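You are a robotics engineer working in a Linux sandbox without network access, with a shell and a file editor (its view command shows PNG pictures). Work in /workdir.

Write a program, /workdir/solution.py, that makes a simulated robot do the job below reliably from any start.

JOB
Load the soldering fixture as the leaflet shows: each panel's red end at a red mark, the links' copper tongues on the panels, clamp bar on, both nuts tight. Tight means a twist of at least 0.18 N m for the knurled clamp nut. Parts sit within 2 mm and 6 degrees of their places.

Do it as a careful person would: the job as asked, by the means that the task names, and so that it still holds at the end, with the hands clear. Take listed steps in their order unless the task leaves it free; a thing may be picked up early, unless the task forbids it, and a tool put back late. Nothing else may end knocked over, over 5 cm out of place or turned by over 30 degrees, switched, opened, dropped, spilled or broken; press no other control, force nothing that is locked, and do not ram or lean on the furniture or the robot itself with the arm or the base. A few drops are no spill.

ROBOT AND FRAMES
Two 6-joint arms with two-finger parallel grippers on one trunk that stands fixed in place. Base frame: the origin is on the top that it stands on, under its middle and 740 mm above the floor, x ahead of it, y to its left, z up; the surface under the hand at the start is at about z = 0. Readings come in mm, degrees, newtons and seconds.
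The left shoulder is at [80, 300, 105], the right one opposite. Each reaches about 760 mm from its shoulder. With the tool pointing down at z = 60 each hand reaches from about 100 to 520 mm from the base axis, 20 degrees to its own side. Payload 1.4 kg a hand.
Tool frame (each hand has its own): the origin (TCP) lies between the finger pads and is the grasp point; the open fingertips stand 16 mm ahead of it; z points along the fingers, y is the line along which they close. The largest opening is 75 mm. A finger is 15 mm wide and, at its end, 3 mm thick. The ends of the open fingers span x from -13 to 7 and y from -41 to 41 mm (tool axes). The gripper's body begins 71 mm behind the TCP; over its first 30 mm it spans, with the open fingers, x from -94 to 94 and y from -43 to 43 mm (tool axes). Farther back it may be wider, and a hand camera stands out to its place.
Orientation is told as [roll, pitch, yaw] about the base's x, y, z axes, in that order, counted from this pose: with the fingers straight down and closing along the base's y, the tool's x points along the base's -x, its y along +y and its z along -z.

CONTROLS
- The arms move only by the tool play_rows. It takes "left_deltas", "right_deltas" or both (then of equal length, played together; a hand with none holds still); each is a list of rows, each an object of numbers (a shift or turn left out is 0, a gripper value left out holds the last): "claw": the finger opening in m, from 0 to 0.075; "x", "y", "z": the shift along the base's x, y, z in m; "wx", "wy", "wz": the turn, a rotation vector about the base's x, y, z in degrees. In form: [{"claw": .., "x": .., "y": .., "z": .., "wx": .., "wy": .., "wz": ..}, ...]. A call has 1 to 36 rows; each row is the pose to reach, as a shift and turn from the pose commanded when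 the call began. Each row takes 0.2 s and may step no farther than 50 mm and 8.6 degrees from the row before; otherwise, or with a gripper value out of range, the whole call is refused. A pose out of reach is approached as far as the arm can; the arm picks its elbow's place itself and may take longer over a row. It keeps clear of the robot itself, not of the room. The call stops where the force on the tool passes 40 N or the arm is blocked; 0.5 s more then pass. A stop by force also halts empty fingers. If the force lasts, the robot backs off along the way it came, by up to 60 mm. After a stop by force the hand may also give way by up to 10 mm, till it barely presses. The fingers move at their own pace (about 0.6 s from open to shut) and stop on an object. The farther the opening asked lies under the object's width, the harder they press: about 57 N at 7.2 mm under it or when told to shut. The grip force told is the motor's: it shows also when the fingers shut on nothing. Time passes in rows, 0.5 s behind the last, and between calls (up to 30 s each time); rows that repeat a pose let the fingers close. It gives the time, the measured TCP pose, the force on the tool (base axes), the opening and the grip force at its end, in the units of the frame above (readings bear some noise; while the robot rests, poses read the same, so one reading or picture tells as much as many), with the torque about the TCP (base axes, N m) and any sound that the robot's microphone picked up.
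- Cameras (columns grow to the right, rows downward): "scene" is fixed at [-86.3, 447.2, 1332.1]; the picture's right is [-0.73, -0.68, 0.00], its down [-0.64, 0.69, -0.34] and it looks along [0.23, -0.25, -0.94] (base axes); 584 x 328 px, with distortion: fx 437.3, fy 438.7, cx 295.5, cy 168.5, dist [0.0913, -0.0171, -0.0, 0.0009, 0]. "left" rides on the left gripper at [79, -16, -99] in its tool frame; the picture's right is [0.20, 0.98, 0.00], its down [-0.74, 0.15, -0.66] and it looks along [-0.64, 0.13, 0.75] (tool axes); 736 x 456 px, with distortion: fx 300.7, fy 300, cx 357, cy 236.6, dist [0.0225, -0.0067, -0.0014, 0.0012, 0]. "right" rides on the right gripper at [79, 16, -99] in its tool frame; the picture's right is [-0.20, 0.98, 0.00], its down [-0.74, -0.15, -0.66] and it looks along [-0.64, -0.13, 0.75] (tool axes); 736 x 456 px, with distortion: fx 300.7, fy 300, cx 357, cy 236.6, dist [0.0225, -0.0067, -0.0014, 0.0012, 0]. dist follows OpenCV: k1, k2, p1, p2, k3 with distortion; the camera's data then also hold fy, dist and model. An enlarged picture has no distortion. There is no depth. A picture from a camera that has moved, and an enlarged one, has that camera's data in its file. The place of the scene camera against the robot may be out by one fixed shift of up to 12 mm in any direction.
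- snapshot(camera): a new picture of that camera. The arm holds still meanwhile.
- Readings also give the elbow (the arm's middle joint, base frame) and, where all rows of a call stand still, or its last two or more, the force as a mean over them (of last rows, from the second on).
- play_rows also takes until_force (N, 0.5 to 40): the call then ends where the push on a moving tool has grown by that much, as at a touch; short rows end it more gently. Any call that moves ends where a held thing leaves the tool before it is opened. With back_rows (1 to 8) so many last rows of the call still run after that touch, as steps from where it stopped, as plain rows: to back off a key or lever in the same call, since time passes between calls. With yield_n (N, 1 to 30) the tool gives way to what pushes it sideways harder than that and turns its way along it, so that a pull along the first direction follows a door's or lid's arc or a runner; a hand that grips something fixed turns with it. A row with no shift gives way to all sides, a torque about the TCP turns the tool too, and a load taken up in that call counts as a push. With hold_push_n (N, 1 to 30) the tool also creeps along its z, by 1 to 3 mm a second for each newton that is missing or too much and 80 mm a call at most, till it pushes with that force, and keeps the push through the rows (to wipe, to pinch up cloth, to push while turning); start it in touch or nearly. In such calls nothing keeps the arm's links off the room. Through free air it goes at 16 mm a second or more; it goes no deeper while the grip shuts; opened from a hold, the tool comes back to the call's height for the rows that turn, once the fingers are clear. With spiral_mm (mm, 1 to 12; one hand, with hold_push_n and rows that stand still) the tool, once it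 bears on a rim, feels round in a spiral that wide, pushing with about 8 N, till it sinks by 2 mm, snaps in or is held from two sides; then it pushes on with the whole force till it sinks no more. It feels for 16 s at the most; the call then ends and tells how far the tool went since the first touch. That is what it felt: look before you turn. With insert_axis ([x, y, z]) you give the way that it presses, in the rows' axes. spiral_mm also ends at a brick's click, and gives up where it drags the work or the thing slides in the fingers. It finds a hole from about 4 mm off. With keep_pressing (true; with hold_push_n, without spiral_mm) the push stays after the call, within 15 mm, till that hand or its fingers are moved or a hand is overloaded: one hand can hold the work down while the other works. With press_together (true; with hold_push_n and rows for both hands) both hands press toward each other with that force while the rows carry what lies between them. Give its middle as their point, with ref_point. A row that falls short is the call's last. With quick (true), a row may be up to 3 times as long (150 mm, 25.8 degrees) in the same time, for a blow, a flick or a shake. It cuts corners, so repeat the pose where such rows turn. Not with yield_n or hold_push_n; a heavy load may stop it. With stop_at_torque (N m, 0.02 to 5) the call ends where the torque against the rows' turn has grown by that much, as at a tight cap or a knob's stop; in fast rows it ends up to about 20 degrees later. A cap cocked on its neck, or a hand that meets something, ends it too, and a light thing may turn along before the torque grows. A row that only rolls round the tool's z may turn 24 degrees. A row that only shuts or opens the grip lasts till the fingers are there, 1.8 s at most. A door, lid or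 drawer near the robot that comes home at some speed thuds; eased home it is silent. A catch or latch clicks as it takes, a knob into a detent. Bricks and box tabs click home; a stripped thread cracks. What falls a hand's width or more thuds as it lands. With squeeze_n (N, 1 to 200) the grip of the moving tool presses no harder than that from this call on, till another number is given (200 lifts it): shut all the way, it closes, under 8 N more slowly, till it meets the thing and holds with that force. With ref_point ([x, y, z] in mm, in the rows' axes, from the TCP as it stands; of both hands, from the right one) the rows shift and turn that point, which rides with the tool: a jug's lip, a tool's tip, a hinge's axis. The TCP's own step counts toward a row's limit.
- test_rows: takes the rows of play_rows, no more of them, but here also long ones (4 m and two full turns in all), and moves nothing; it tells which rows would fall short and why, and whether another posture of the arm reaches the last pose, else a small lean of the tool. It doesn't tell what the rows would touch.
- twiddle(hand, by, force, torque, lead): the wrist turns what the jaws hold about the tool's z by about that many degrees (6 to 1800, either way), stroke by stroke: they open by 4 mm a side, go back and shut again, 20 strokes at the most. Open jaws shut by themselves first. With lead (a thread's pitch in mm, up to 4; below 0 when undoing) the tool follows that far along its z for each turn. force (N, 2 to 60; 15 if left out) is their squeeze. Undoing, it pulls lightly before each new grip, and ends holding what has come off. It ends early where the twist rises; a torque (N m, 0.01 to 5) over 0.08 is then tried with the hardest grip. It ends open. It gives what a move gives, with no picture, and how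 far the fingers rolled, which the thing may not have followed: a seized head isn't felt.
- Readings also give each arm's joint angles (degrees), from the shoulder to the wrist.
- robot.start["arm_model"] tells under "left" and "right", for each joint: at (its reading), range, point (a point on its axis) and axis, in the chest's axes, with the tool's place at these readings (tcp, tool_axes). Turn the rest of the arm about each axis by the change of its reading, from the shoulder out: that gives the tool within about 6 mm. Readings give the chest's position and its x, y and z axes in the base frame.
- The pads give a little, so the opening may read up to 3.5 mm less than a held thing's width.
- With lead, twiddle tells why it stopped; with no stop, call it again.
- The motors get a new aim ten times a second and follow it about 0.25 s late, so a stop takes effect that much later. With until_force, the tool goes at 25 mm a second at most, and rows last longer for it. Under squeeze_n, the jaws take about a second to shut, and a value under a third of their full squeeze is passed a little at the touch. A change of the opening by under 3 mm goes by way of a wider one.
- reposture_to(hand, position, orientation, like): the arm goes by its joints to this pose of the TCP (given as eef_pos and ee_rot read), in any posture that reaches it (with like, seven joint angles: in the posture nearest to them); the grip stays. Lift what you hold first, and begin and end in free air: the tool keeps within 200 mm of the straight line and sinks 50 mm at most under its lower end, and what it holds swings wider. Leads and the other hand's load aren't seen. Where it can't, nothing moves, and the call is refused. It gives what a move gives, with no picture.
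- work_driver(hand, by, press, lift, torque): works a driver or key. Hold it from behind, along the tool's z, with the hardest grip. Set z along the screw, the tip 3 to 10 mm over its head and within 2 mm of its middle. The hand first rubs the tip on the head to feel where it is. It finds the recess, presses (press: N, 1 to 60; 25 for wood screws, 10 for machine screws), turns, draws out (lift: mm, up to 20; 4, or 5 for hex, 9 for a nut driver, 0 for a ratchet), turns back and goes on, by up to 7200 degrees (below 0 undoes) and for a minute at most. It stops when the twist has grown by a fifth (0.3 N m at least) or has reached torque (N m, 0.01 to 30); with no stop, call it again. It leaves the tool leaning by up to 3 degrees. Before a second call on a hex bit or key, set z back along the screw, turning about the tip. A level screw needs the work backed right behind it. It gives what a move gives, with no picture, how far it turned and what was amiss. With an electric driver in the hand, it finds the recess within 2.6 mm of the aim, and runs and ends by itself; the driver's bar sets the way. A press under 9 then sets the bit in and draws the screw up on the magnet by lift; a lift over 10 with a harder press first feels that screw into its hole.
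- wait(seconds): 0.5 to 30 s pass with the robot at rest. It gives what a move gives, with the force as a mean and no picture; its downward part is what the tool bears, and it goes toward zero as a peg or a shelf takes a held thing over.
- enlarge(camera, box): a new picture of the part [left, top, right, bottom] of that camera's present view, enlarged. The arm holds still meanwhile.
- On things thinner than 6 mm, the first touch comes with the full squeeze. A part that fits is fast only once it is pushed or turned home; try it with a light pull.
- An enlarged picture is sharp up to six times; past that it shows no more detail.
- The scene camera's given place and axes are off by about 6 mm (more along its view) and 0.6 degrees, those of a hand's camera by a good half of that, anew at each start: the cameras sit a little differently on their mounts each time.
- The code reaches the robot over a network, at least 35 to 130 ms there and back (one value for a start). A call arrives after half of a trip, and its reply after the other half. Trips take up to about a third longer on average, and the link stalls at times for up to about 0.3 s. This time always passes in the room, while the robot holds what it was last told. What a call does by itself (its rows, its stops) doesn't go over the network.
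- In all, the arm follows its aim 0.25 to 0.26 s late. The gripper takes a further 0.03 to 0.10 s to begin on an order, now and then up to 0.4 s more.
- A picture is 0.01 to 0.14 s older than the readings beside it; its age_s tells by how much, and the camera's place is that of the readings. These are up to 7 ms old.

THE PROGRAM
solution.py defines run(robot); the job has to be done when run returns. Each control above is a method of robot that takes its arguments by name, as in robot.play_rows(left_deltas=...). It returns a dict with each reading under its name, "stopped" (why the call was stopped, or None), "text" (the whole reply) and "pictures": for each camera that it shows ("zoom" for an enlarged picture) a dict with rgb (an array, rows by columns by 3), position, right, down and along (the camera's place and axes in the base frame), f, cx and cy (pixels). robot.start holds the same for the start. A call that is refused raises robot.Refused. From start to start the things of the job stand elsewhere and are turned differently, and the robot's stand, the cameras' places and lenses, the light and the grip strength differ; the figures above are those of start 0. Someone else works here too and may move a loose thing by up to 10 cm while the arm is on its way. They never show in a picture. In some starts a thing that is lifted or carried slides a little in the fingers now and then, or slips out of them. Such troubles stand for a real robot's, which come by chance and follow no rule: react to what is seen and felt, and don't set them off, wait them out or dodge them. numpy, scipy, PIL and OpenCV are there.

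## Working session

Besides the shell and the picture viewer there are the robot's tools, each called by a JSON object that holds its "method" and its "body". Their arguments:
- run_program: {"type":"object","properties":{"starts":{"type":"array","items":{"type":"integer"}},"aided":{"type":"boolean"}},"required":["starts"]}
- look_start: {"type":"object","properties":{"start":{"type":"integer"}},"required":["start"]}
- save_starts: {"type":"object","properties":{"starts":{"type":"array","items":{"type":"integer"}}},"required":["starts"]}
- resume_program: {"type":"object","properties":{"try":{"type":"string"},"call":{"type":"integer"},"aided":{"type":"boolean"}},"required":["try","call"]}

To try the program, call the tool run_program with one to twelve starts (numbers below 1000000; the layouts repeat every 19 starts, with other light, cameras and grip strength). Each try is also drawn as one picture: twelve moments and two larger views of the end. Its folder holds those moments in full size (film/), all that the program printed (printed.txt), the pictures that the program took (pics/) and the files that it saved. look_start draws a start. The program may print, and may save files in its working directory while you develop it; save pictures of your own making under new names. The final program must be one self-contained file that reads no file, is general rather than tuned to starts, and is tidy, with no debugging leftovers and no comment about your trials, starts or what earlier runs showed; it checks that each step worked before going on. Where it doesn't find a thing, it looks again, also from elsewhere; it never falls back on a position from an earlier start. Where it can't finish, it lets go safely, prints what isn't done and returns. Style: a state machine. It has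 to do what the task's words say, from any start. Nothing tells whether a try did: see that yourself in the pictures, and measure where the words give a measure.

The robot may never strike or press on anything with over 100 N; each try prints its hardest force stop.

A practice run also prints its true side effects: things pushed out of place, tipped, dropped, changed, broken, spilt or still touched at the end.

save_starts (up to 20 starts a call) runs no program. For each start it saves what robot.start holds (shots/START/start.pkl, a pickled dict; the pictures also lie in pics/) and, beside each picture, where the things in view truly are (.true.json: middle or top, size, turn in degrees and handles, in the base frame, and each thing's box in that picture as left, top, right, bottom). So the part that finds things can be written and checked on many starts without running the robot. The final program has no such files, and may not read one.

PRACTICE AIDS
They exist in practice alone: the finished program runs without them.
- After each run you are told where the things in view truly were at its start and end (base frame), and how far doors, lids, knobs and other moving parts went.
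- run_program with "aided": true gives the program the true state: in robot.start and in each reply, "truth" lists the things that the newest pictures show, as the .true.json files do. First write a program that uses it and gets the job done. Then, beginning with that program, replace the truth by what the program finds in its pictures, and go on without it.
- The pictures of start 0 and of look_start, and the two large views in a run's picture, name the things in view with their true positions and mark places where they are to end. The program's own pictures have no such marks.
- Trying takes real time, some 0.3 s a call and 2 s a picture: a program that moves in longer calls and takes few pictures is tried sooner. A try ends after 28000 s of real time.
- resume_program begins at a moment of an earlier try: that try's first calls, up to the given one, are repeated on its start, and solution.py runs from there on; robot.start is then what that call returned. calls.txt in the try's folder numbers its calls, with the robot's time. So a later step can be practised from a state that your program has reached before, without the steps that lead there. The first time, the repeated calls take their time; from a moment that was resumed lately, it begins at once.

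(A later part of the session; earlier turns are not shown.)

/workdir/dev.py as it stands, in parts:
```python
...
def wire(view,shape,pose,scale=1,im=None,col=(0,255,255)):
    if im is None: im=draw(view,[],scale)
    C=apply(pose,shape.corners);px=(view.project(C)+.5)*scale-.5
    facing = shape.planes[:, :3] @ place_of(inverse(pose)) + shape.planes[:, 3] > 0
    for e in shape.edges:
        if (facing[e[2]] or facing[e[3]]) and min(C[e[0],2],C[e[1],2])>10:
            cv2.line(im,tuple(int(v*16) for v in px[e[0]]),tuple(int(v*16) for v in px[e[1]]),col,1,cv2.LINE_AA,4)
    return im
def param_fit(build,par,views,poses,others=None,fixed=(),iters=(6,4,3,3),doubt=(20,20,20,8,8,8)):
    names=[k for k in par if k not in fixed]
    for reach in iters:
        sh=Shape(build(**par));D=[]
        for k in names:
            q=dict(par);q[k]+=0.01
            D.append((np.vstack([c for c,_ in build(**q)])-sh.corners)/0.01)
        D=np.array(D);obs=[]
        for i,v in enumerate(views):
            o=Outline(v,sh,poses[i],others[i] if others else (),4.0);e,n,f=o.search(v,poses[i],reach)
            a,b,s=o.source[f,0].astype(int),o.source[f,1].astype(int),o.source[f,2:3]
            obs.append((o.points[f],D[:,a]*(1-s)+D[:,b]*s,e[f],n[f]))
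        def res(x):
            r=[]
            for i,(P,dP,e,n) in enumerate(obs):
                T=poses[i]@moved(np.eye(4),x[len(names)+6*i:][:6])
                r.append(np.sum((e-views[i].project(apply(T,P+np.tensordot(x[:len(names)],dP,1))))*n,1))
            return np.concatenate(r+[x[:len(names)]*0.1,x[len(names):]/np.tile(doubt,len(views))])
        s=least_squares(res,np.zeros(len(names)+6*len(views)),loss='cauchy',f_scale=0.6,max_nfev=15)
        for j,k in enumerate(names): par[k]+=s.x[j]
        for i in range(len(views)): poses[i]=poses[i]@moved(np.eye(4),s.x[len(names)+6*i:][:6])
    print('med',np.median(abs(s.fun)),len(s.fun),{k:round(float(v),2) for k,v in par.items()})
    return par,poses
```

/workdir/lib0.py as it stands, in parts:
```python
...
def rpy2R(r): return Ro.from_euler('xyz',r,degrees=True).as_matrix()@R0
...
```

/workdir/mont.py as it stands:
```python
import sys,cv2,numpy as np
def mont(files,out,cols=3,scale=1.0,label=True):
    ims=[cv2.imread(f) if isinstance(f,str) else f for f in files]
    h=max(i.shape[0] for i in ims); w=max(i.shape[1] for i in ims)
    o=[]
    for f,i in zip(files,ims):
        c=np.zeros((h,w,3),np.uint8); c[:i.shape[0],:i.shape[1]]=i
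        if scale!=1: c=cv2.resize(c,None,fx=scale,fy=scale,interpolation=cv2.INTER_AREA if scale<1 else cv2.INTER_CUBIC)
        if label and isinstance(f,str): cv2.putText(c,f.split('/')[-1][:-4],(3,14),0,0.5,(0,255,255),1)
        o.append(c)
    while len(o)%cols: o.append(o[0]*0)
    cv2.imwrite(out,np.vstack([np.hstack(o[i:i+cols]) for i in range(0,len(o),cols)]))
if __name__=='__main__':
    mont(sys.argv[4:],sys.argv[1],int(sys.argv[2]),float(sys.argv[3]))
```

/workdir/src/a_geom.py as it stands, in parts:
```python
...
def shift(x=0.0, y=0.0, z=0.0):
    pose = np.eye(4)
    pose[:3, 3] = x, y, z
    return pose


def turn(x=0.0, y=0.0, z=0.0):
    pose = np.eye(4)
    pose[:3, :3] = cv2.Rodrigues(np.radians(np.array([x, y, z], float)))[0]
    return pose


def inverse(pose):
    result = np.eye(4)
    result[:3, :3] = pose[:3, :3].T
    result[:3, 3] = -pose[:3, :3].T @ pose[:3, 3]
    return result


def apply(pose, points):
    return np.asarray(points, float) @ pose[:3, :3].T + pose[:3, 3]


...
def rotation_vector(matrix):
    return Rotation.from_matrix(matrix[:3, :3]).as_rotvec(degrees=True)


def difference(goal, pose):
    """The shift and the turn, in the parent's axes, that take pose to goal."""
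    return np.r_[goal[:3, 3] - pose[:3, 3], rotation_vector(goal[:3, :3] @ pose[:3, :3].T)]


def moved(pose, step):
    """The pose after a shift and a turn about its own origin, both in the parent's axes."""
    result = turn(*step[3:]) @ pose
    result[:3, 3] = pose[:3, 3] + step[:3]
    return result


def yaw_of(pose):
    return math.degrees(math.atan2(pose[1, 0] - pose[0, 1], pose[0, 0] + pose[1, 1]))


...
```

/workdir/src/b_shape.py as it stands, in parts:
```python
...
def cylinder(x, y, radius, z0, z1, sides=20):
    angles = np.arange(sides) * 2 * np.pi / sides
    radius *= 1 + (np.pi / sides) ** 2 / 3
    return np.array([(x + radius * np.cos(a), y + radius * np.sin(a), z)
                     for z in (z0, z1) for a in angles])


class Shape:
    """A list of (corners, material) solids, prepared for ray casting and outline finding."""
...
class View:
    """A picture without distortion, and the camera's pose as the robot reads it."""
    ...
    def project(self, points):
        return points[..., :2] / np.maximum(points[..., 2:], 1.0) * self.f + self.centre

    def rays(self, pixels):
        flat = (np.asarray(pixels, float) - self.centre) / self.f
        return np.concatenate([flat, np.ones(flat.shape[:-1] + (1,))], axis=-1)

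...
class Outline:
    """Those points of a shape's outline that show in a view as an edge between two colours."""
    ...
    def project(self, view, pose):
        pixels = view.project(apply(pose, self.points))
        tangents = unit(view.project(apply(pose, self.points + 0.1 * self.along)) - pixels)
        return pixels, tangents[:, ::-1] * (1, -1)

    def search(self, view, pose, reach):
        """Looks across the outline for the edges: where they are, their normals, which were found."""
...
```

View /workdir/view/m.png

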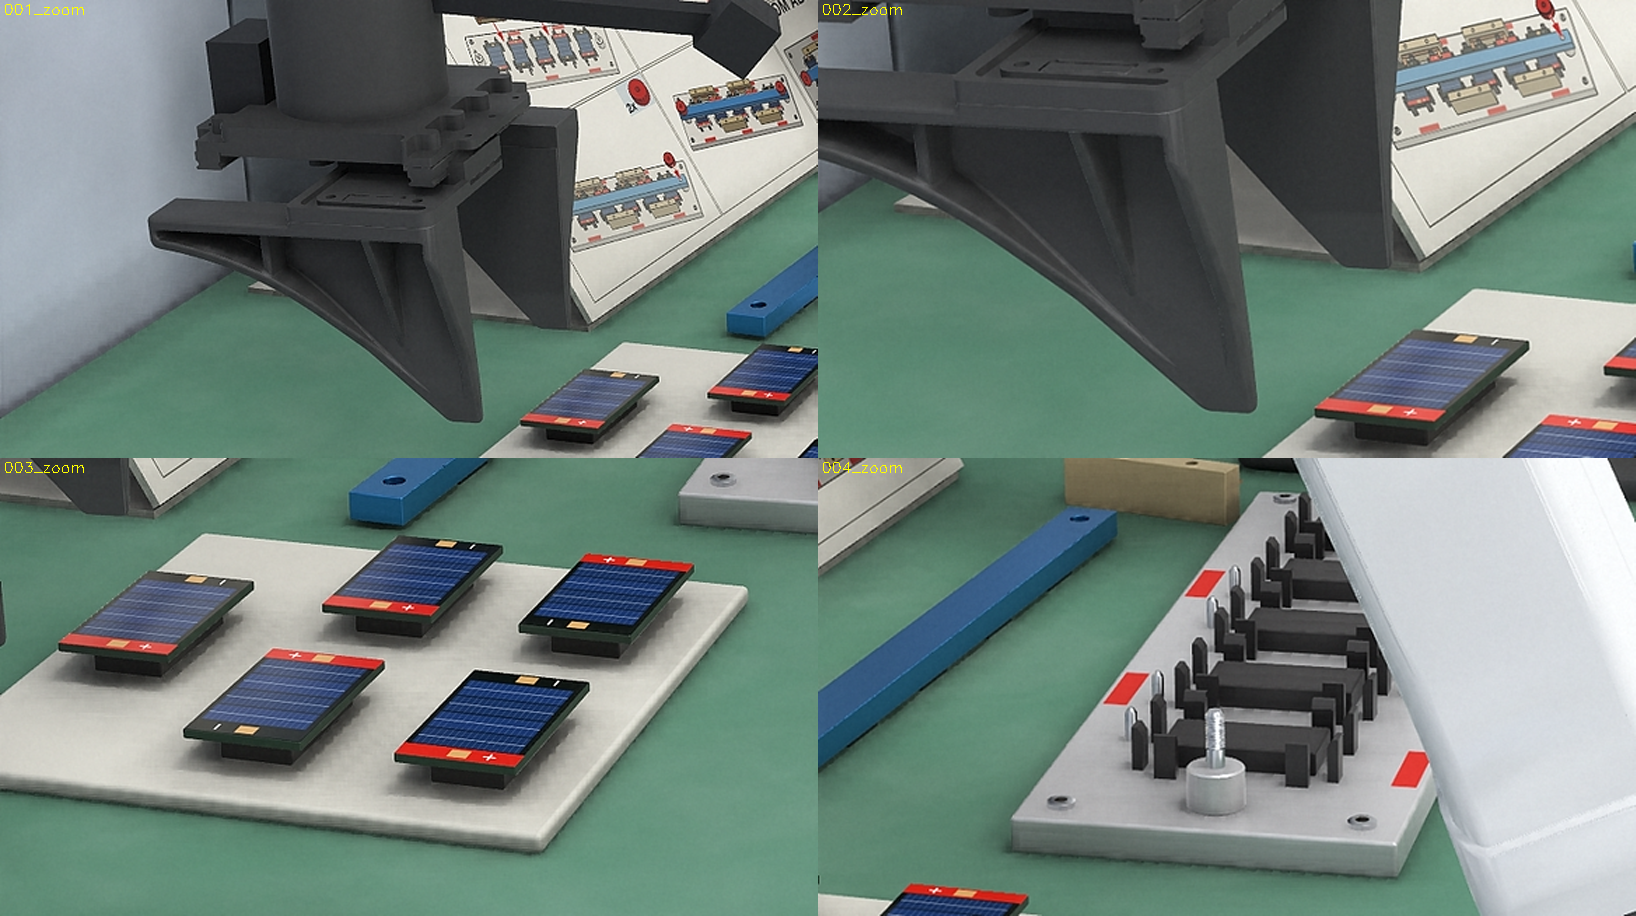

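```bash
cd /workdir; cat > src/c_things.py <<'E'
# ----------------------------------------------------------------------------------------------
# The things of the job. Each frame has its origin in the middle of the underside, with z up.
# ----------------------------------------------------------------------------------------------

PLATE_TOP, PAD_TOP, COLLAR_TOP, PIN_TOP, GUIDE_TOP, STUD_TOP = 10.0, 18.0, 21.0, 22.0, 24.5, 42.0
NEST_Y = (116.0, 58.0, 0.0, -58.0, -116.0)
MARK_SIDE = (-1, 1, -1, 1, -1)
MARKS = np.array([(53.5 * side, y, PLATE_TOP) for side, y in zip(MARK_SIDE, NEST_Y)])
PIN_X, STUD_Y = 39.5, 158.5


def fixture_solids():
    solids = [(box(-66, 66, -184, 184, -1, 0), MAT), (box(-59.5, 59.5, -177.5, 177.5, 0, PLATE_TOP), PLATE)]
    gable = ((0, PLATE_TOP), (3.5, PLATE_TOP), (0, 22.0), (3.5, 22.0), (1.75, GUIDE_TOP))
    for (mark_x, y, _) in MARKS:
        solids.append((box(mark_x - 4, mark_x + 4, y - 16, y + 16, PLATE_TOP, PLATE_TOP + 0.05), RED))
        solids.append((box(-24.8, 24.8, y - 11.85, y + 11.85, PLATE_TOP, PAD_TOP - 0.3), DARK))
        for a, b in itertools.product((-1, 1), repeat=2):
            beside = [(21 * a + w, y + b * (18.5 + u), z) for w in (-3.5, 3.5) for u, z in gable]
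            at_end = [(a * (29.5 + u), y + 12.5 * b + w, z) for w in (-3.5, 3.5) for u, z in gable]
            solids += [(np.array(beside), DARK), (np.array(at_end), DARK)]
    for y in (-STUD_Y, STUD_Y):
        solids.append((cylinder(0, y, 9, PLATE_TOP, COLLAR_TOP, 12), STEEL))
        solids.append((cylinder(0, y, 3, COLLAR_TOP, STUD_TOP, 8), STEEL))
    return solids


FIXTURE = Shape(fixture_solids())
E
cat > t_step.py <<'E'
from dev import *
from lib0 import rpy2R
log=pickle.load(open('runs/005_start17/log.pkl','rb'))
def pose(o,h):
    T=np.eye(4);T[:3,:3]=rpy2R(o[h+'_ee_rot']);T[:3,3]=o[h+'_eef_pos'];return T
M=shift(79,16.3,-99)@turn(*rotation_vector(np.column_stack([[-0.2025,0.9793,0],np.cross([-0.6425,-0.1329,0.7547],[-0.2025,0.9793,0]),[-0.6425,-0.1329,0.7547]])))
W=None;cum=np.zeros(3);corr=np.eye(4);out=[]
for n,tag,k,o in log[4:]:
    if n=='play_rows':
        last=o;r=k['right_deltas'][-1]
        if W is not None: cum+=[r['x']*1e3,r['y']*1e3,r['z']*1e3]
        else: p0=pose(o,'right');q0=np.array(o['right_joint angles'])
        continue
    v=View(o['pictures']['right'])
    if W is None:
        g=inverse(v.read_pose)
        f=max([Fit(v,FIXTURE,g@shift(x,y,0)@turn(z=a),(20,20,20,8,8,8),reaches=(20,12,8,4)) for x in (245,260,275) for y in (-210,-195,-180,-165,-150) for a in (-8,0,8)],key=lambda f:f.share)
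        W=v.read_pose@f.pose;W=shift(*W[:2,3])@turn(z=yaw_of(W));print(W,f.share)
        t0=W@inverse(f.pose)@inverse(M)
    else:
        g=corr@inverse(v.read_pose)@W
        f=max([Fit(v,FIXTURE,g,(20,20,20,8,8,8),reaches=(20,12,8,4,3),start=g@shift(dx,dy,0)) for dx in ((-8,0,8) if tag=='pose' else (0,)) for dy in ((-8,0,8) if tag=='pose' else (0,))],key=lambda f:f.share)
    corr=f.pose@inverse(W)@v.read_pose
    true=W@inverse(f.pose)@inverse(M);rd=pose(last,'right')
    out.append((tag,o['pictures']['right'],f.pose))
    if tag=='step': print(cum,'read',difference(rd,p0).round(1),'true',difference(true,t0).round(1),'dq',(np.array(last['right_joint angles'])-q0)[[0,1,3,4,5,6]],last['right_force'])
    else: print(tag,round(f.share,2),last['right_eef_pos'],last['right_ee_rot'],'base',difference(true,rd),'tool',difference(inverse(rd)@true,np.eye(4)))
pickle.dump(out,open('view/v17.pkl','wb'))
E
python3 t_step.py
```

```text
[[   1.      0.05    0.    263.93]
 [  -0.05    1.      0.   -184.39]
 [   0.      0.      1.      0.  ]
 [   0.      0.      0.      1.  ]] 0.9675925925925926
base 0.97 [303.4, -203.7, 109.7] [0.3, 0.4, 0.1] base [-0.07  2.06 -2.   -1.3  -0.14 -0.17] tool [ 0.05  2.05  2.01  1.3  -0.14  0.18]
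[2. 0. 0.] read [-0.3  1.4 -0.2 -0.2 -0.2  0. ] true [-0.   1.4 -0.2 -0.2 -0.3 -0. ] dq [ 0.4 -0.1  0.1 -0.2  0.3  0.5] [0.3, -0.1, -0.3]
[4. 0. 0.] read [ 0.4  2.4  0.4 -0.2 -0.4  0. ] true [ 0.6  2.5  0.6 -0.2 -0.5 -0. ] dq [ 0.6  0.  -0.1 -0.1  0.3  0.6] [0.0, -0.2, -0.3]
[6. 0. 0.] read [ 1.9  2.6  0.3 -0.2 -0.4 -0.1] true [ 2.2  3.   0.4 -0.2 -0.5 -0. ] dq [ 0.6  0.3 -0.5 -0.1  0.3  0.6] [-0.9, 0.1, -1.2]
[5. 0. 0.] read [ 1.9  2.8  0.4 -0.2 -0.4  0. ] true [ 2.3  3.1  0.4 -0.2 -0.5 -0. ] dq [ 0.6  0.3 -0.5 -0.1  0.3  0.6] [0.4, 0.3, 0.5]
[3. 0. 0.] read [ 0.   3.7 -1.  -0.2 -0.2  0. ] true [ 0.2  3.7 -1.1 -0.3 -0.2 -0. ] dq [ 0.8  0.1  0.  -0.3  0.3  0.8] [1.0, 0.8, 0.8]
[1. 0. 0.] read [-1.4  4.5 -0.3 -0.2 -0.4  0. ] true [-0.8  4.5 -0.2 -0.2 -0.5  0. ] dq [ 1.  -0.2  0.2 -0.4  0.3  1. ] [0.9, 0.5, 1.7]
[-1.  0.  0.] read [-3.6  4.7 -0.1 -0.2 -0.3  0. ] true [-3.2  5.1 -0.2 -0.2 -0.4  0.1] dq [ 1.3 -0.6  0.7 -0.3  0.3  1.2] [1.4, -0.1, 1.1]
[-3.  0.  0.] read [-6.4  3.9  0.2 -0.2 -0.3  0. ] true [-6.1  4.2  0.  -0.2 -0.4  0.1] dq [ 1.3 -1.3  1.3 -0.3  0.3  1.2] [2.5, 0.8, 0.9]
[-5.  0.  0.] read [-7.3  3.9  0.7 -0.2 -0.4  0. ] true [-6.8  4.1  0.6 -0.2 -0.5  0. ] dq [ 1.3 -1.5  1.5 -0.3  0.3  1.3] [1.2, -0.1, 1.7]
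[-3.  0.  0.] read [-7.3  3.7  0.8 -0.2 -0.4  0. ] true [-6.8  4.1  0.6 -0.2 -0.5  0. ] dq [ 1.3 -1.5  1.5 -0.3  0.3  1.3] [1.3, -0.2, 0.9]
[-1.  0.  0.] read [-6.1  3.5  0.2 -0.2 -0.3 -0.1] true [-5.9  4.4  0.3 -0.2 -0.4  0. ] dq [ 1.2 -1.2  1.2 -0.3  0.3  1.3] [-3.6, -1.7, -1.9]
[1. 0. 0.] read [-4.3  4.7  0.2 -0.2 -0.4  0. ] true [-3.9  5.1  0.3 -0.2 -0.5  0. ] dq [ 1.3 -0.8  0.8 -0.3  0.3  1.3] [-1.0, -0.8, -1.3]
[1. 2. 0.] read [-3.7  5.6  0.5 -0.2 -0.4  0. ] true [-3.2  5.8  0.4 -0.2 -0.5 -0. ] dq [ 1.4 -0.7  0.6 -0.3  0.3  1.5] [-0.9, -0.9, -0.5]
[1. 4. 0.] read [-3.   7.1  0.5 -0.1 -0.5  0. ] true [-2.4  7.4  0.4 -0.2 -0.6  0. ] dq [ 1.6 -0.5  0.3 -0.3  0.3  1.7] [-1.0, -1.4, -0.7]
[1. 6. 0.] read [-3.5  8.9  0.6 -0.1 -0.5 -0.1] true [-2.9  9.   0.5 -0.1 -0.6 -0.1] dq [ 2.  -0.5  0.3 -0.3  0.3  2. ] [-1.6, -1.5, -1.2]
[1. 5. 0.] read [-3.6  9.   0.7 -0.1 -0.5 -0.1] true [-3.1  9.7  0.6 -0.1 -0.6 -0. ] dq [ 2.  -0.5  0.3 -0.3  0.3  2.1] [-2.3, -0.9, -0.1]
[1. 3. 0.] read [-3.3  8.1  0.5 -0.1 -0.5 -0.1] true [-2.9  9.6  0.6 -0.1 -0.6  0.1] dq [ 1.8 -0.5  0.3 -0.3  0.3  1.9] [-1.9, -0.3, -0.6]
[1. 1. 0.] read [-2.6  7.3  0.5 -0.1 -0.6 -0.1] true [-2.5  8.6  0.6 -0.1 -0.6  0.2] dq [ 1.6 -0.5  0.3 -0.3  0.3  1.7] [0.5, 0.3, 0.4]
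[ 1. -1.  0.] read [-1.7  4.4  0.5 -0.1 -0.5 -0.1] true [-1.6  5.8  0.6 -0.2 -0.6  0.2] dq [ 1.1 -0.5  0.3 -0.3  0.3  1.1] [-0.1, -0.2, 0.3]
[ 1. -3.  0.] read [-1.2  3.1  0.6 -0.2 -0.5  0. ] true [-1.3  4.6  0.5 -0.2 -0.6  0.2] dq [ 0.8 -0.5  0.3 -0.3  0.3  0.9] [0.3, 0.4, -0.3]
[ 1. -5.  0.] read [-1.8  1.7  0.2 -0.2 -0.5 -0.1] true [-1.8  3.1  0.3 -0.2 -0.5  0.2] dq [ 0.6 -0.6  0.5 -0.3  0.3  0.6] [1.7, 0.6, 0.1]
[ 1. -3.  0.] read [-2.3  2.   0.4 -0.2 -0.4  0. ] true [-2.   3.1  0.3 -0.2 -0.5  0.2] dq [ 0.7 -0.6  0.5 -0.2  0.3  0.7] [2.0, 0.5, 1.6]
[ 1. -1.  0.] read [-2.2  2.7  0.3 -0.2 -0.4  0. ] true [-2.1  3.1  0.2 -0.2 -0.4  0.1] dq [ 0.8 -0.6  0.5 -0.3  0.3  0.8] [0.2, -0.2, -1.0]
[1. 1. 0.] read [-2.8  4.9  0.3 -0.2 -0.4  0. ] true [-2.5  4.9  0.2 -0.2 -0.5  0. ] dq [ 1.2 -0.6  0.5 -0.3  0.3  1.2] [-1.2, -1.7, -0.9]
[1. 1. 2.] read [-2.8  4.4  1.5 -0.2 -0.4  0. ] true [-2.2  5.1  1.4 -0.2 -0.5  0. ] dq [ 1.2 -0.6  0.2  0.   0.3  1.2] [-4.0, -1.7, -2.0]
[1. 1. 4.] read [-2.7  4.6  2.4 -0.2 -0.4  0. ] true [-2.2  5.   2.5 -0.2 -0.5  0. ] dq [ 1.2 -0.6  0.   0.2  0.3  1.2] [-2.2, -1.1, -1.7]
[1. 1. 6.] read [-3.9  4.2  4.  -0.3 -0.1 -0.1] true [-3.2  4.7  3.9 -0.3 -0.3  0. ] dq [ 1.1 -0.6 -0.3  0.8  0.3  1.2] [-2.5, -1.0, -3.6]
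[1. 1. 5.] read [-3.1  5.2  5.4 -0.2 -0.3  0. ] true [-2.9  5.4  5.3 -0.2 -0.4  0. ] dq [ 1.3 -0.6 -0.6  1.   0.3  1.3] [-0.5, -1.2, 0.0]
[1. 1. 3.] read [-2.3  5.3  4.1 -0.1 -0.6  0. ] true [-1.9  5.7  4.1 -0.2 -0.6  0. ] dq [ 1.3 -0.6 -0.4  0.5  0.3  1.3] [2.7, 0.9, 2.1]
[1. 1. 1.] read [-3.   4.4  2.2 -0.2 -0.4 -0.1] true [-2.8  5.5  2.3 -0.2 -0.4  0. ] dq [ 1.2 -0.6  0.1  0.2  0.3  1.3] [1.4, 0.3, 1.0]
[ 1.  1. -1.] read [-2.2  4.5  0.4 -0.2 -0.5 -0.2] true [-2.2  5.6  0.4 -0.2 -0.6  0. ] dq [ 1.1 -0.6  0.4 -0.3  0.3  1.3] [0.1, 1.9, 3.0]
[ 1.  1. -3.] read [-2.   5.9 -1.2 -0.1 -0.7  0. ] true [-1.6  5.9 -0.9 -0.1 -0.7  0. ] dq [ 1.3 -0.5  0.7 -0.8  0.3  1.3] [-1.0, -0.1, 0.7]
[ 1.  1. -5.] read [-2.7  5.3 -2.2 -0.2 -0.5  0. ] true [-2.3  5.7 -2.2 -0.2 -0.6  0.1] dq [ 1.3 -0.6  1.  -1.   0.3  1.3] [0.7, -0.7, 0.0]
[ 1.  1. -3.] read [-2.9  4.9 -2.  -0.2 -0.5 -0.1] true [-2.3  5.6 -2.2 -0.2 -0.6  0.1] dq [ 1.2 -0.6  1.  -0.9  0.3  1.3] [1.1, -0.2, 1.3]
[ 1.  1. -1.] read [-3.6  5.1 -2.1 -0.2 -0.4  0. ] true [-2.9  5.5 -2.1 -0.2 -0.5  0.1] dq [ 1.3 -0.6  1.  -0.8  0.3  1.3] [0.3, -0.6, -0.8]
[1. 1. 1.] read [-2.3  5.6  1.  -0.2 -0.6  0. ] true [-1.7  5.9  0.9 -0.2 -0.6  0. ] dq [ 1.3 -0.5  0.3 -0.2  0.3  1.3] [-1.5, -1.4, -0.4]
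claw 0.97 [301.2, -198.0, 110.7] [0.2, -0.2, 0.1] base [ 0.46  2.27 -2.07 -1.36 -0.2  -0.14] tool [-0.45  2.26  2.08  1.36 -0.2   0.13]
claw 0.96 [301.4, -198.1, 110.7] [0.2, -0.2, 0.1] base [ 0.25  2.38 -2.07 -1.36 -0.2  -0.14] tool [-0.25  2.37  2.07  1.36 -0.19  0.13]
claw 0.96 [301.4, -198.2, 110.7] [0.2, -0.2, 0.0] base [ 0.25  2.48 -2.05 -1.36 -0.2  -0.03] tool [-0.24  2.47  2.06  1.36 -0.2   0.03]
claw 0.97 [301.4, -198.2, 110.7] [0.2, -0.2, 0.0] base [ 0.27  2.46 -2.06 -1.35 -0.19 -0.04] tool [-0.27  2.46  2.07  1.35 -0.19  0.03]
pose 0.91 [279.8, -202.4, 109.0] [0.1, 0.2, 59.6] base [ 2.46  3.43 -1.62 -1.37 -0.72 -0.17] tool [-4.21 -0.39  1.6   1.31  0.81  0.18]
pose 0.93 [280.8, -198.0, 112.1] [-0.3, -0.1, 120.1] base [ 3.68  5.67 -0.75 -1.16 -1.34 -0.14] tool [-3.05 -6.03  0.78  0.58  1.67  0.13]
pose 0.86 [280.2, -196.8, 111.3] [-0.6, 0.2, 151.9] base [ 2.62  8.46 -1.35 -1.19 -1.38  0.16] tool [-1.68 -8.68  1.44 -0.4   1.78 -0.18]
pose 0.88 [279.4, -199.6, 90.3] [0.2, 24.9, 0.5] base [ 1.67  4.05 -3.24 -0.2  -0.77  0.4 ] tool [-2.91  4.02  2.24  0.35 -0.77 -0.27]
pose 0.88 [280.7, -201.4, 90.3] [0.6, -24.5, -0.5] base [-0.53  2.95 -2.43 -2.3  -0.12 -0.68] tool [ 1.51  2.92  2.01  2.37 -0.13 -0.34]
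pose 0.94 [277.9, -199.6, 89.1] [24.9, -0.7, 0.0] base [-0.49  3.97 -3.8  -1.44 -1.23 -0.07] tool [ 0.53  2.01  5.11  1.44 -1.14 -0.47]
pose 0.9 [279.4, -200.8, 90.3] [-24.6, 0.1, -0.1] base [ 2.31  5.   -1.09 -1.    0.33 -0.24] tool [-2.3   5.   -1.09  1.    0.4   0.09]
pose 0.93 [280.1, -328.5, 92.0] [-0.5, 0.0, 0.1] base [-6.43  3.46 -1.7  -0.95  0.07 -0.01] tool [6.42 3.48 1.67 0.95 0.07 0.01]
pose 0.95 [280.4, -51.3, 91.1] [0.4, 0.1, 0.1] base [ 8.6   3.69 -4.96 -1.58 -0.77 -0.07] tool [-8.62  3.64  4.97  1.59 -0.77  0.07]
pose 0.92 [277.3, 1.5, 87.6] [0.4, 0.2, 0.0] base [11.44  3.36 -5.   -1.38 -0.78 -0.06] tool [-11.46   3.32   4.98   1.38  -0.78   0.06]
```

```bash
cd /workdir; cat > t_fixall.py <<'E'
from dev import *
res={}
for s in range(19):
    d=pickle.load(open(f'shots/{s}/start.pkl','rb'));v=View(d['pictures']['scene'])
    m=((v.rgb[...,0]-v.rgb[...,1])>45).astype(np.uint8)
    n,l,st,ce=cv2.connectedComponentsWithStats(m)
    r=v.rays(ce[1:])@v.read_pose[:3,:3].T;P=v.read_pose[:3,3]+r*((10-v.read_pose[2,3])/r[:,2:])
    P=P[(P[:,0]>100)&(P[:,0]<420)]
    best=[]
    for p in P:
        for mk in MARKS:
            for a in range(-15,16,3):
                W=shift(*p)@turn(z=a)@shift(*-mk)
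                e=np.linalg.norm(apply(W,MARKS)[:,None]-P,axis=2).min(1)
                best.append((np.minimum(e,10).sum(),W))
    best.sort(key=lambda b:b[0])
    f=max([Fit(v,FIXTURE,inverse(v.read_pose)@W,(20,20,.1,.1,.1,8),reaches=(3,3),spacing=2) for _,W in best[:6]],key=lambda f:f.count)
    W=v.read_pose@f.pose;res[s]=W
    print(s,W[:2,3],round(yaw_of(W),1),round(f.share,2),round(best[0][0]),end=' | ')
pickle.dump(res,open('view/fixtures.pkl','wb'))
out=pickle.load(open('view/v17.pkl','rb'))
ims=[]
for t,p,T in out:
    if t=='claw':
        v=View(p);im=np.clip((v.rgb[150:456,90:660,::-1]/255)**0.6*255,0,255).astype(np.uint8);ims.append(im)
mont(ims,'view/m.png',2,1.5)
E
python3 t_fixall.py
```

```text
0 [257.36  58.37] 0.3 0.89 6 | 1 [ 256.37 -185.04] -0.0 0.71 14 | 2 [ 252.26 -170.26] 0.7 0.89 20 | 3 [ 257.13 -215.49] -1.3 0.95 12 | 4 [274.67  11.36] 0.6 0.95 8 | 5 [251.01 -98.53] 0.5 0.8 5 | 6 [269.79 198.42] -0.4 0.76 12 | 7 [253.98 -94.46] -0.2 0.85 2 | 8 [ 267.01 -187.73] -0.1 0.85 5 | 9 [276.4 -86.2] -0.2 0.86 4 | 10 [ 270.21 -196.01] -0.0 0.61 23 | 11 [ 239.83 -198.67] 0.3 0.9 8 | 12 [267.62 -89.74] -0.2 0.86 5 | 13 [264.64  26.07] -0.3 0.86 7 | 14 [ 256.34 -183.22] 0.0 0.99 6 | 15 [261.98  19.21] -0.2 0.96 6 | 16 [ 277.85 -186.84] -0.1 0.64 14 | 17 [ 271.62 -214.18] 0.0 0.67 24 | 18 [266.3    1.43] -0.8 0.92 7 | 
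```

View /workdir/view/m.png

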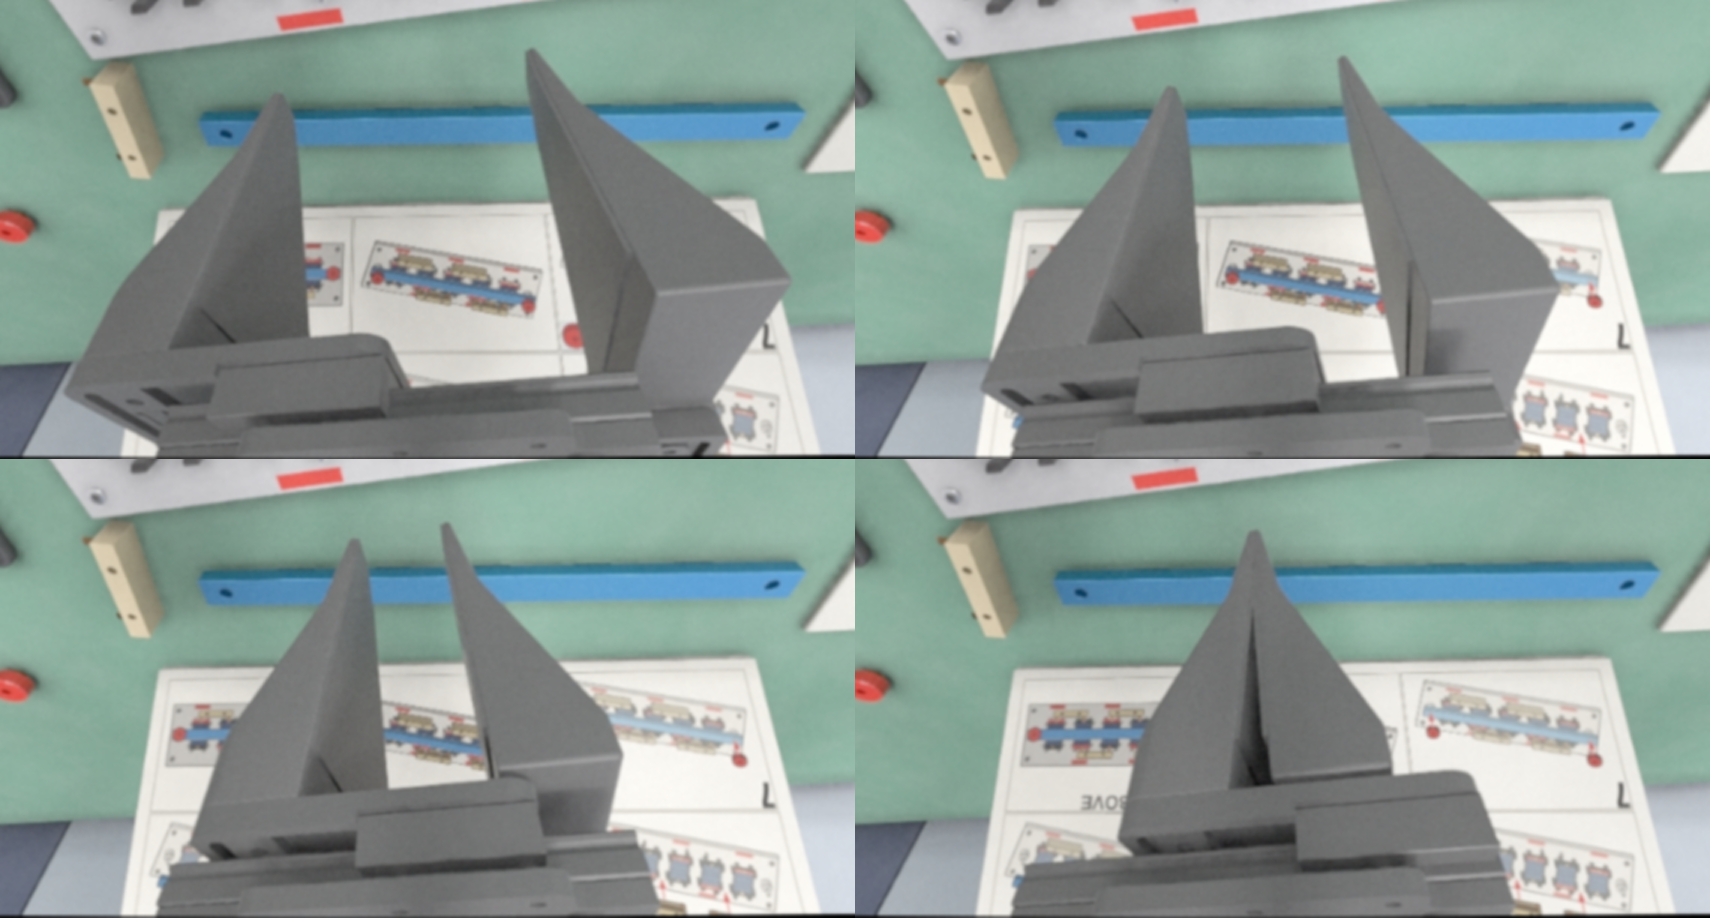

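```bash
cd /workdir; python3 - <<'E'
s=open('dev.py').read()
s=s[:s.index('def param_fit')]+'''
def param_fit(build,par,views,poses,others=None,fixed=(),iters=(6,4,3,3),doubt=(20,20,20,8,8,8),extra=None,guess=None,pw=0.1):
    names=[k for k in par if k not in fixed];N=len(names);extra=extra or [()]*len(views)
    doubt=np.broadcast_to(np.array(doubt,float),(len(views),6));guess=guess or list(poses);par0=dict(par)
    for reach in iters:
        SH={}
        for ex in set(extra):
            sh=Shape(build(*ex,**par));D=[]
            for k in names:
                q=dict(par);q[k]+=0.01
                D.append((np.vstack([c for c,_ in build(*ex,**q)])-sh.corners)/0.01)
            SH[ex]=sh,np.array(D)
        obs=[]
        for i,v in enumerate(views):
            sh,D=SH[extra[i]]
            o=Outline(v,sh,poses[i],others[i] if others else (),4.0);e,n,f=o.search(v,poses[i],reach)
            a,b,s=o.source[f,0].astype(int),o.source[f,1].astype(int),o.source[f,2:3]
            obs.append([o.points[f],D[:,a]*(1-s)+D[:,b]*s,e[f],n[f]])
        for soft in np.geomspace(reach/2,max(reach/6,.6),5):
            H=np.zeros((N+6*len(views),)*2);g=np.zeros(len(H));R=[]
            H[range(N),range(N)]+=pw**2;g[:N]+=pw**2*np.array([par0[k]-par[k] for k in names])
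            for i,(P,dP,e,n) in enumerate(obs):
                seen=apply(poses[i],P);r=np.sum((e-views[i].project(seen))*n,1);R.append(r)
                pull=np.column_stack([n,-np.sum(n*seen[:,:2],1)/seen[:,2]])*views[i].f/seen[:,2:]@poses[i][:3,:3]
                J=np.hstack([np.einsum('knc,nc->nk',dP,pull),pull,np.radians(np.cross(P,pull))]);w=1/(1+(r/soft)**2)**2
                idx=np.r_[:N,N+6*i:N+6*i+6]
                H[np.ix_(idx,idx)]+=J.T*w@J;g[idx]+=J.T*w@r
                H[idx[N:],idx[N:]]+=1/doubt[i]**2;g[idx[N:]]+=difference(inverse(poses[i])@guess[i],np.eye(4))/doubt[i]**2
            x=np.linalg.solve(H,g)
            for j,k in enumerate(names): par[k]+=x[j]
            for i in range(len(views)):
                poses[i]=poses[i]@moved(np.eye(4),x[N+6*i:][:6]);obs[i][0]=obs[i][0]+np.tensordot(x[:N],obs[i][1],1)
    R=np.concatenate(R)
    print('med',np.median(abs(R)),len(R),{k:round(float(v),2) for k,v in par.items()})
    return par,poses
from lib0 import rpy2R
def rpose(o,h):
    T=np.eye(4);T[:3,:3]=rpy2R(o[h+'_ee_rot']);T[:3,3]=o[h+'_eef_pos'];return T
'''
open('dev.py','w').write(s)
E
cat > t_fing.py <<'E'
from dev import *
Z=(16,14.5,8,0,-12,-26,-40,-52)
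def build(w,**p):
    S=[]
    for s in (-1,1):
        ring=[[(x,s*(w/2+y),z) for x in (p[f'f{i}'],p[f'b{i}']) for y in (p[f'i{i}'],p[f'o{i}'])] for i,z in enumerate(Z)]
        S+=[(np.array(a+b),FINGER) for a,b in zip(ring,ring[1:])]
    return S
par={}
for i,(z,o,f,b) in enumerate(zip(Z,(2,3,4.5,7,12,19,25,29),(5,6,7,7,7,7,7,7),(-4,-6,-12,-20,-32,-48,-66,-85))):
    par.update({f'f{i}':f,f'b{i}':b,f'i{i}':0.,f'o{i}':o})
Ms={h:[] for h in ('left','right')};pics=[]
for s in range(19):
    d=pickle.load(open(f'shots/{s}/start.pkl','rb'))
    for h in Ms:
        v=View(d['pictures'][h]);Ms[h].append(difference(inverse(rpose(d,h))@v.read_pose,np.eye(4)));pics.append((h,v,75))
M={h:moved(np.eye(4),np.mean(Ms[h],0)) for h in Ms};print({h:np.mean(Ms[h],0) for h in Ms})
for (t,p,T),w in zip([o for o in pickle.load(open('view/v17.pkl','rb')) if o[0]=='claw'],(75,50,25,0.2)): pics.append(('right',View(p),w))
for n,t,k,o in pickle.load(open('runs/004_start7/log.pkl','rb')):
    if n=='play_rows': last=o
    elif n=='snapshot' or k['box'][0]==100: pics.append((k['camera'],View(list(o['pictures'].values())[0]),max(0.2,last[k['camera']+'_grip_width'])))
views=[p[1] for p in pics];poses=[inverse(M[p[0]]) for p in pics];extra=[(p[2],) for p in pics];print([e[0] for e in extra[38:]])
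doubt=[(2,2,2,.3,.3,.3)]*len(views)
d=pickle.load(open('shots/17/start.pkl','rb'))
v=View(pickle.load(open('runs/005_start17/log.pkl','rb'))[1][3]['pictures']['zoom']);g=inverse(v.read_pose)@rpose(d,'left')
sh=Shape(build(75,**par))
f=max([Fit(v,sh,g,(20,20,20,3,3,3),start=g@shift(x,0,z)) for x in range(-24,25,6) for z in range(-24,25,6)],key=lambda f:f.count)
views.append(v);poses.append(f.pose);extra.append((75,));doubt.append((10,10,10,3,3,3))
guess=list(poses)
for i in range(len(views)-1): poses[i]=Fit(views[i],Shape(build(*extra[i],**par)),poses[i],doubt[i]).pose
par,poses=param_fit(build,par,views,poses,iters=(14,14,10,8,6,6,4,4,3,3),doubt=doubt,extra=extra,guess=guess,pw=1)
E=np.array([difference(inverse(g)@p,np.eye(4)) for p,g in zip(poses,guess)])
print(E[0:38:2].mean(0),E[1:38:2].mean(0),E[:38].std(0));print(E[[35,38,39,40,41,15]]);print(E[42:])
mont([wire(views[i],Shape(build(*extra[i],**par)),poses[i]) for i in (2,39,43,-1)],'view/m.png',2,1.15)
E
python3 t_fing.py
```

```text
{'left': array([ 79.03, -16.36, -99.93, -34.35, -27.94,  74.67]), 'right': array([ 79.09,  16.4 , -98.89, -29.5 , -36.22,  96.82])}
[75, 50, 25, 0.2, 75.0, 75.0, 75.0, 75.0, 75.0, 75.0, 75.0, 75.0, 75.0, 75.0, 27.5, 0.2, 75.0, 50.0]
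med 0.1535012027006533 11297 {'f0': 5.35, 'b0': -3.75, 'i0': -0.23, 'o0': 3.53, 'f1': 7.87, 'b1': -5.75, 'i1': -0.14, 'o1': 2.0, 'f2': 6.45, 'b2': -12.27, 'i2': -0.04, 'o2': 4.37, 'f3': 6.42, 'b3': -19.91, 'i3': 0.22, 'o3': 5.67, 'f4': 6.55, 'b4': -31.51, 'i4': 1.16, 'o4': 8.17, 'f5': 5.93, 'b5': -44.05, 'i5': 1.99, 'o5': 14.79, 'f6': 5.96, 'b6': -60.98, 'i6': 3.62, 'o6': 20.59, 'f7': -4.77, 'b7': -81.54, 'i7': 4.44, 'o7': 35.51}
[-1.    0.21 -1.77  0.11  0.03 -0.08] [-0.08  0.56 -0.45 -0.09 -0.01  0.04] [3.26 2.01 3.48 0.21 0.21 0.18]
[[-1.62  0.31 -1.1  -0.26 -0.09  0.06]
 [-1.61  0.3  -1.14 -0.23 -0.07  0.08]
 [-1.7   0.34 -0.91 -0.23  0.18  0.29]
 [-2.64  0.09  1.14 -0.37  0.59  0.22]
 [-3.86 -1.75  2.22 -0.15  0.32  0.1 ]
 [ 3.85 -0.58 -6.83 -0.45 -0.39  0.1 ]]
[[ 3.8  -0.68 -6.81 -0.38 -0.45  0.01]
 [ 3.7  -0.61 -6.13 -0.26 -0.21  0.19]
 [ 3.77 -0.63 -6.89 -0.34 -0.48  0.13]
 [ 3.77 -0.73 -6.76 -0.38 -0.46 -0.03]
 [ 3.79 -0.72 -6.78 -0.41 -0.46 -0.04]
 [ 3.78 -0.55 -6.68 -0.34 -0.34  0.2 ]
 [ 3.74 -0.56 -6.61 -0.33 -0.36  0.19]
 [ 3.72 -0.61 -6.53 -0.34 -0.4   0.17]
 [ 3.82 -0.73 -6.91 -0.31 -0.42  0.03]
 [ 3.8  -0.74 -6.68 -0.42 -0.44 -0.06]
 [ 3.74 -0.64 -7.17 -0.26 -0.57  0.11]
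 [ 1.93 -1.2  -7.4  -0.14 -0.25 -0.02]
 [-6.16  0.91  2.78  0.22 -0.04 -0.15]
 [-6.05  0.85  2.42  0.33  0.01 -0.16]
 [ 2.35  3.44 -1.65 -1.19 -2.77  0.16]]
```

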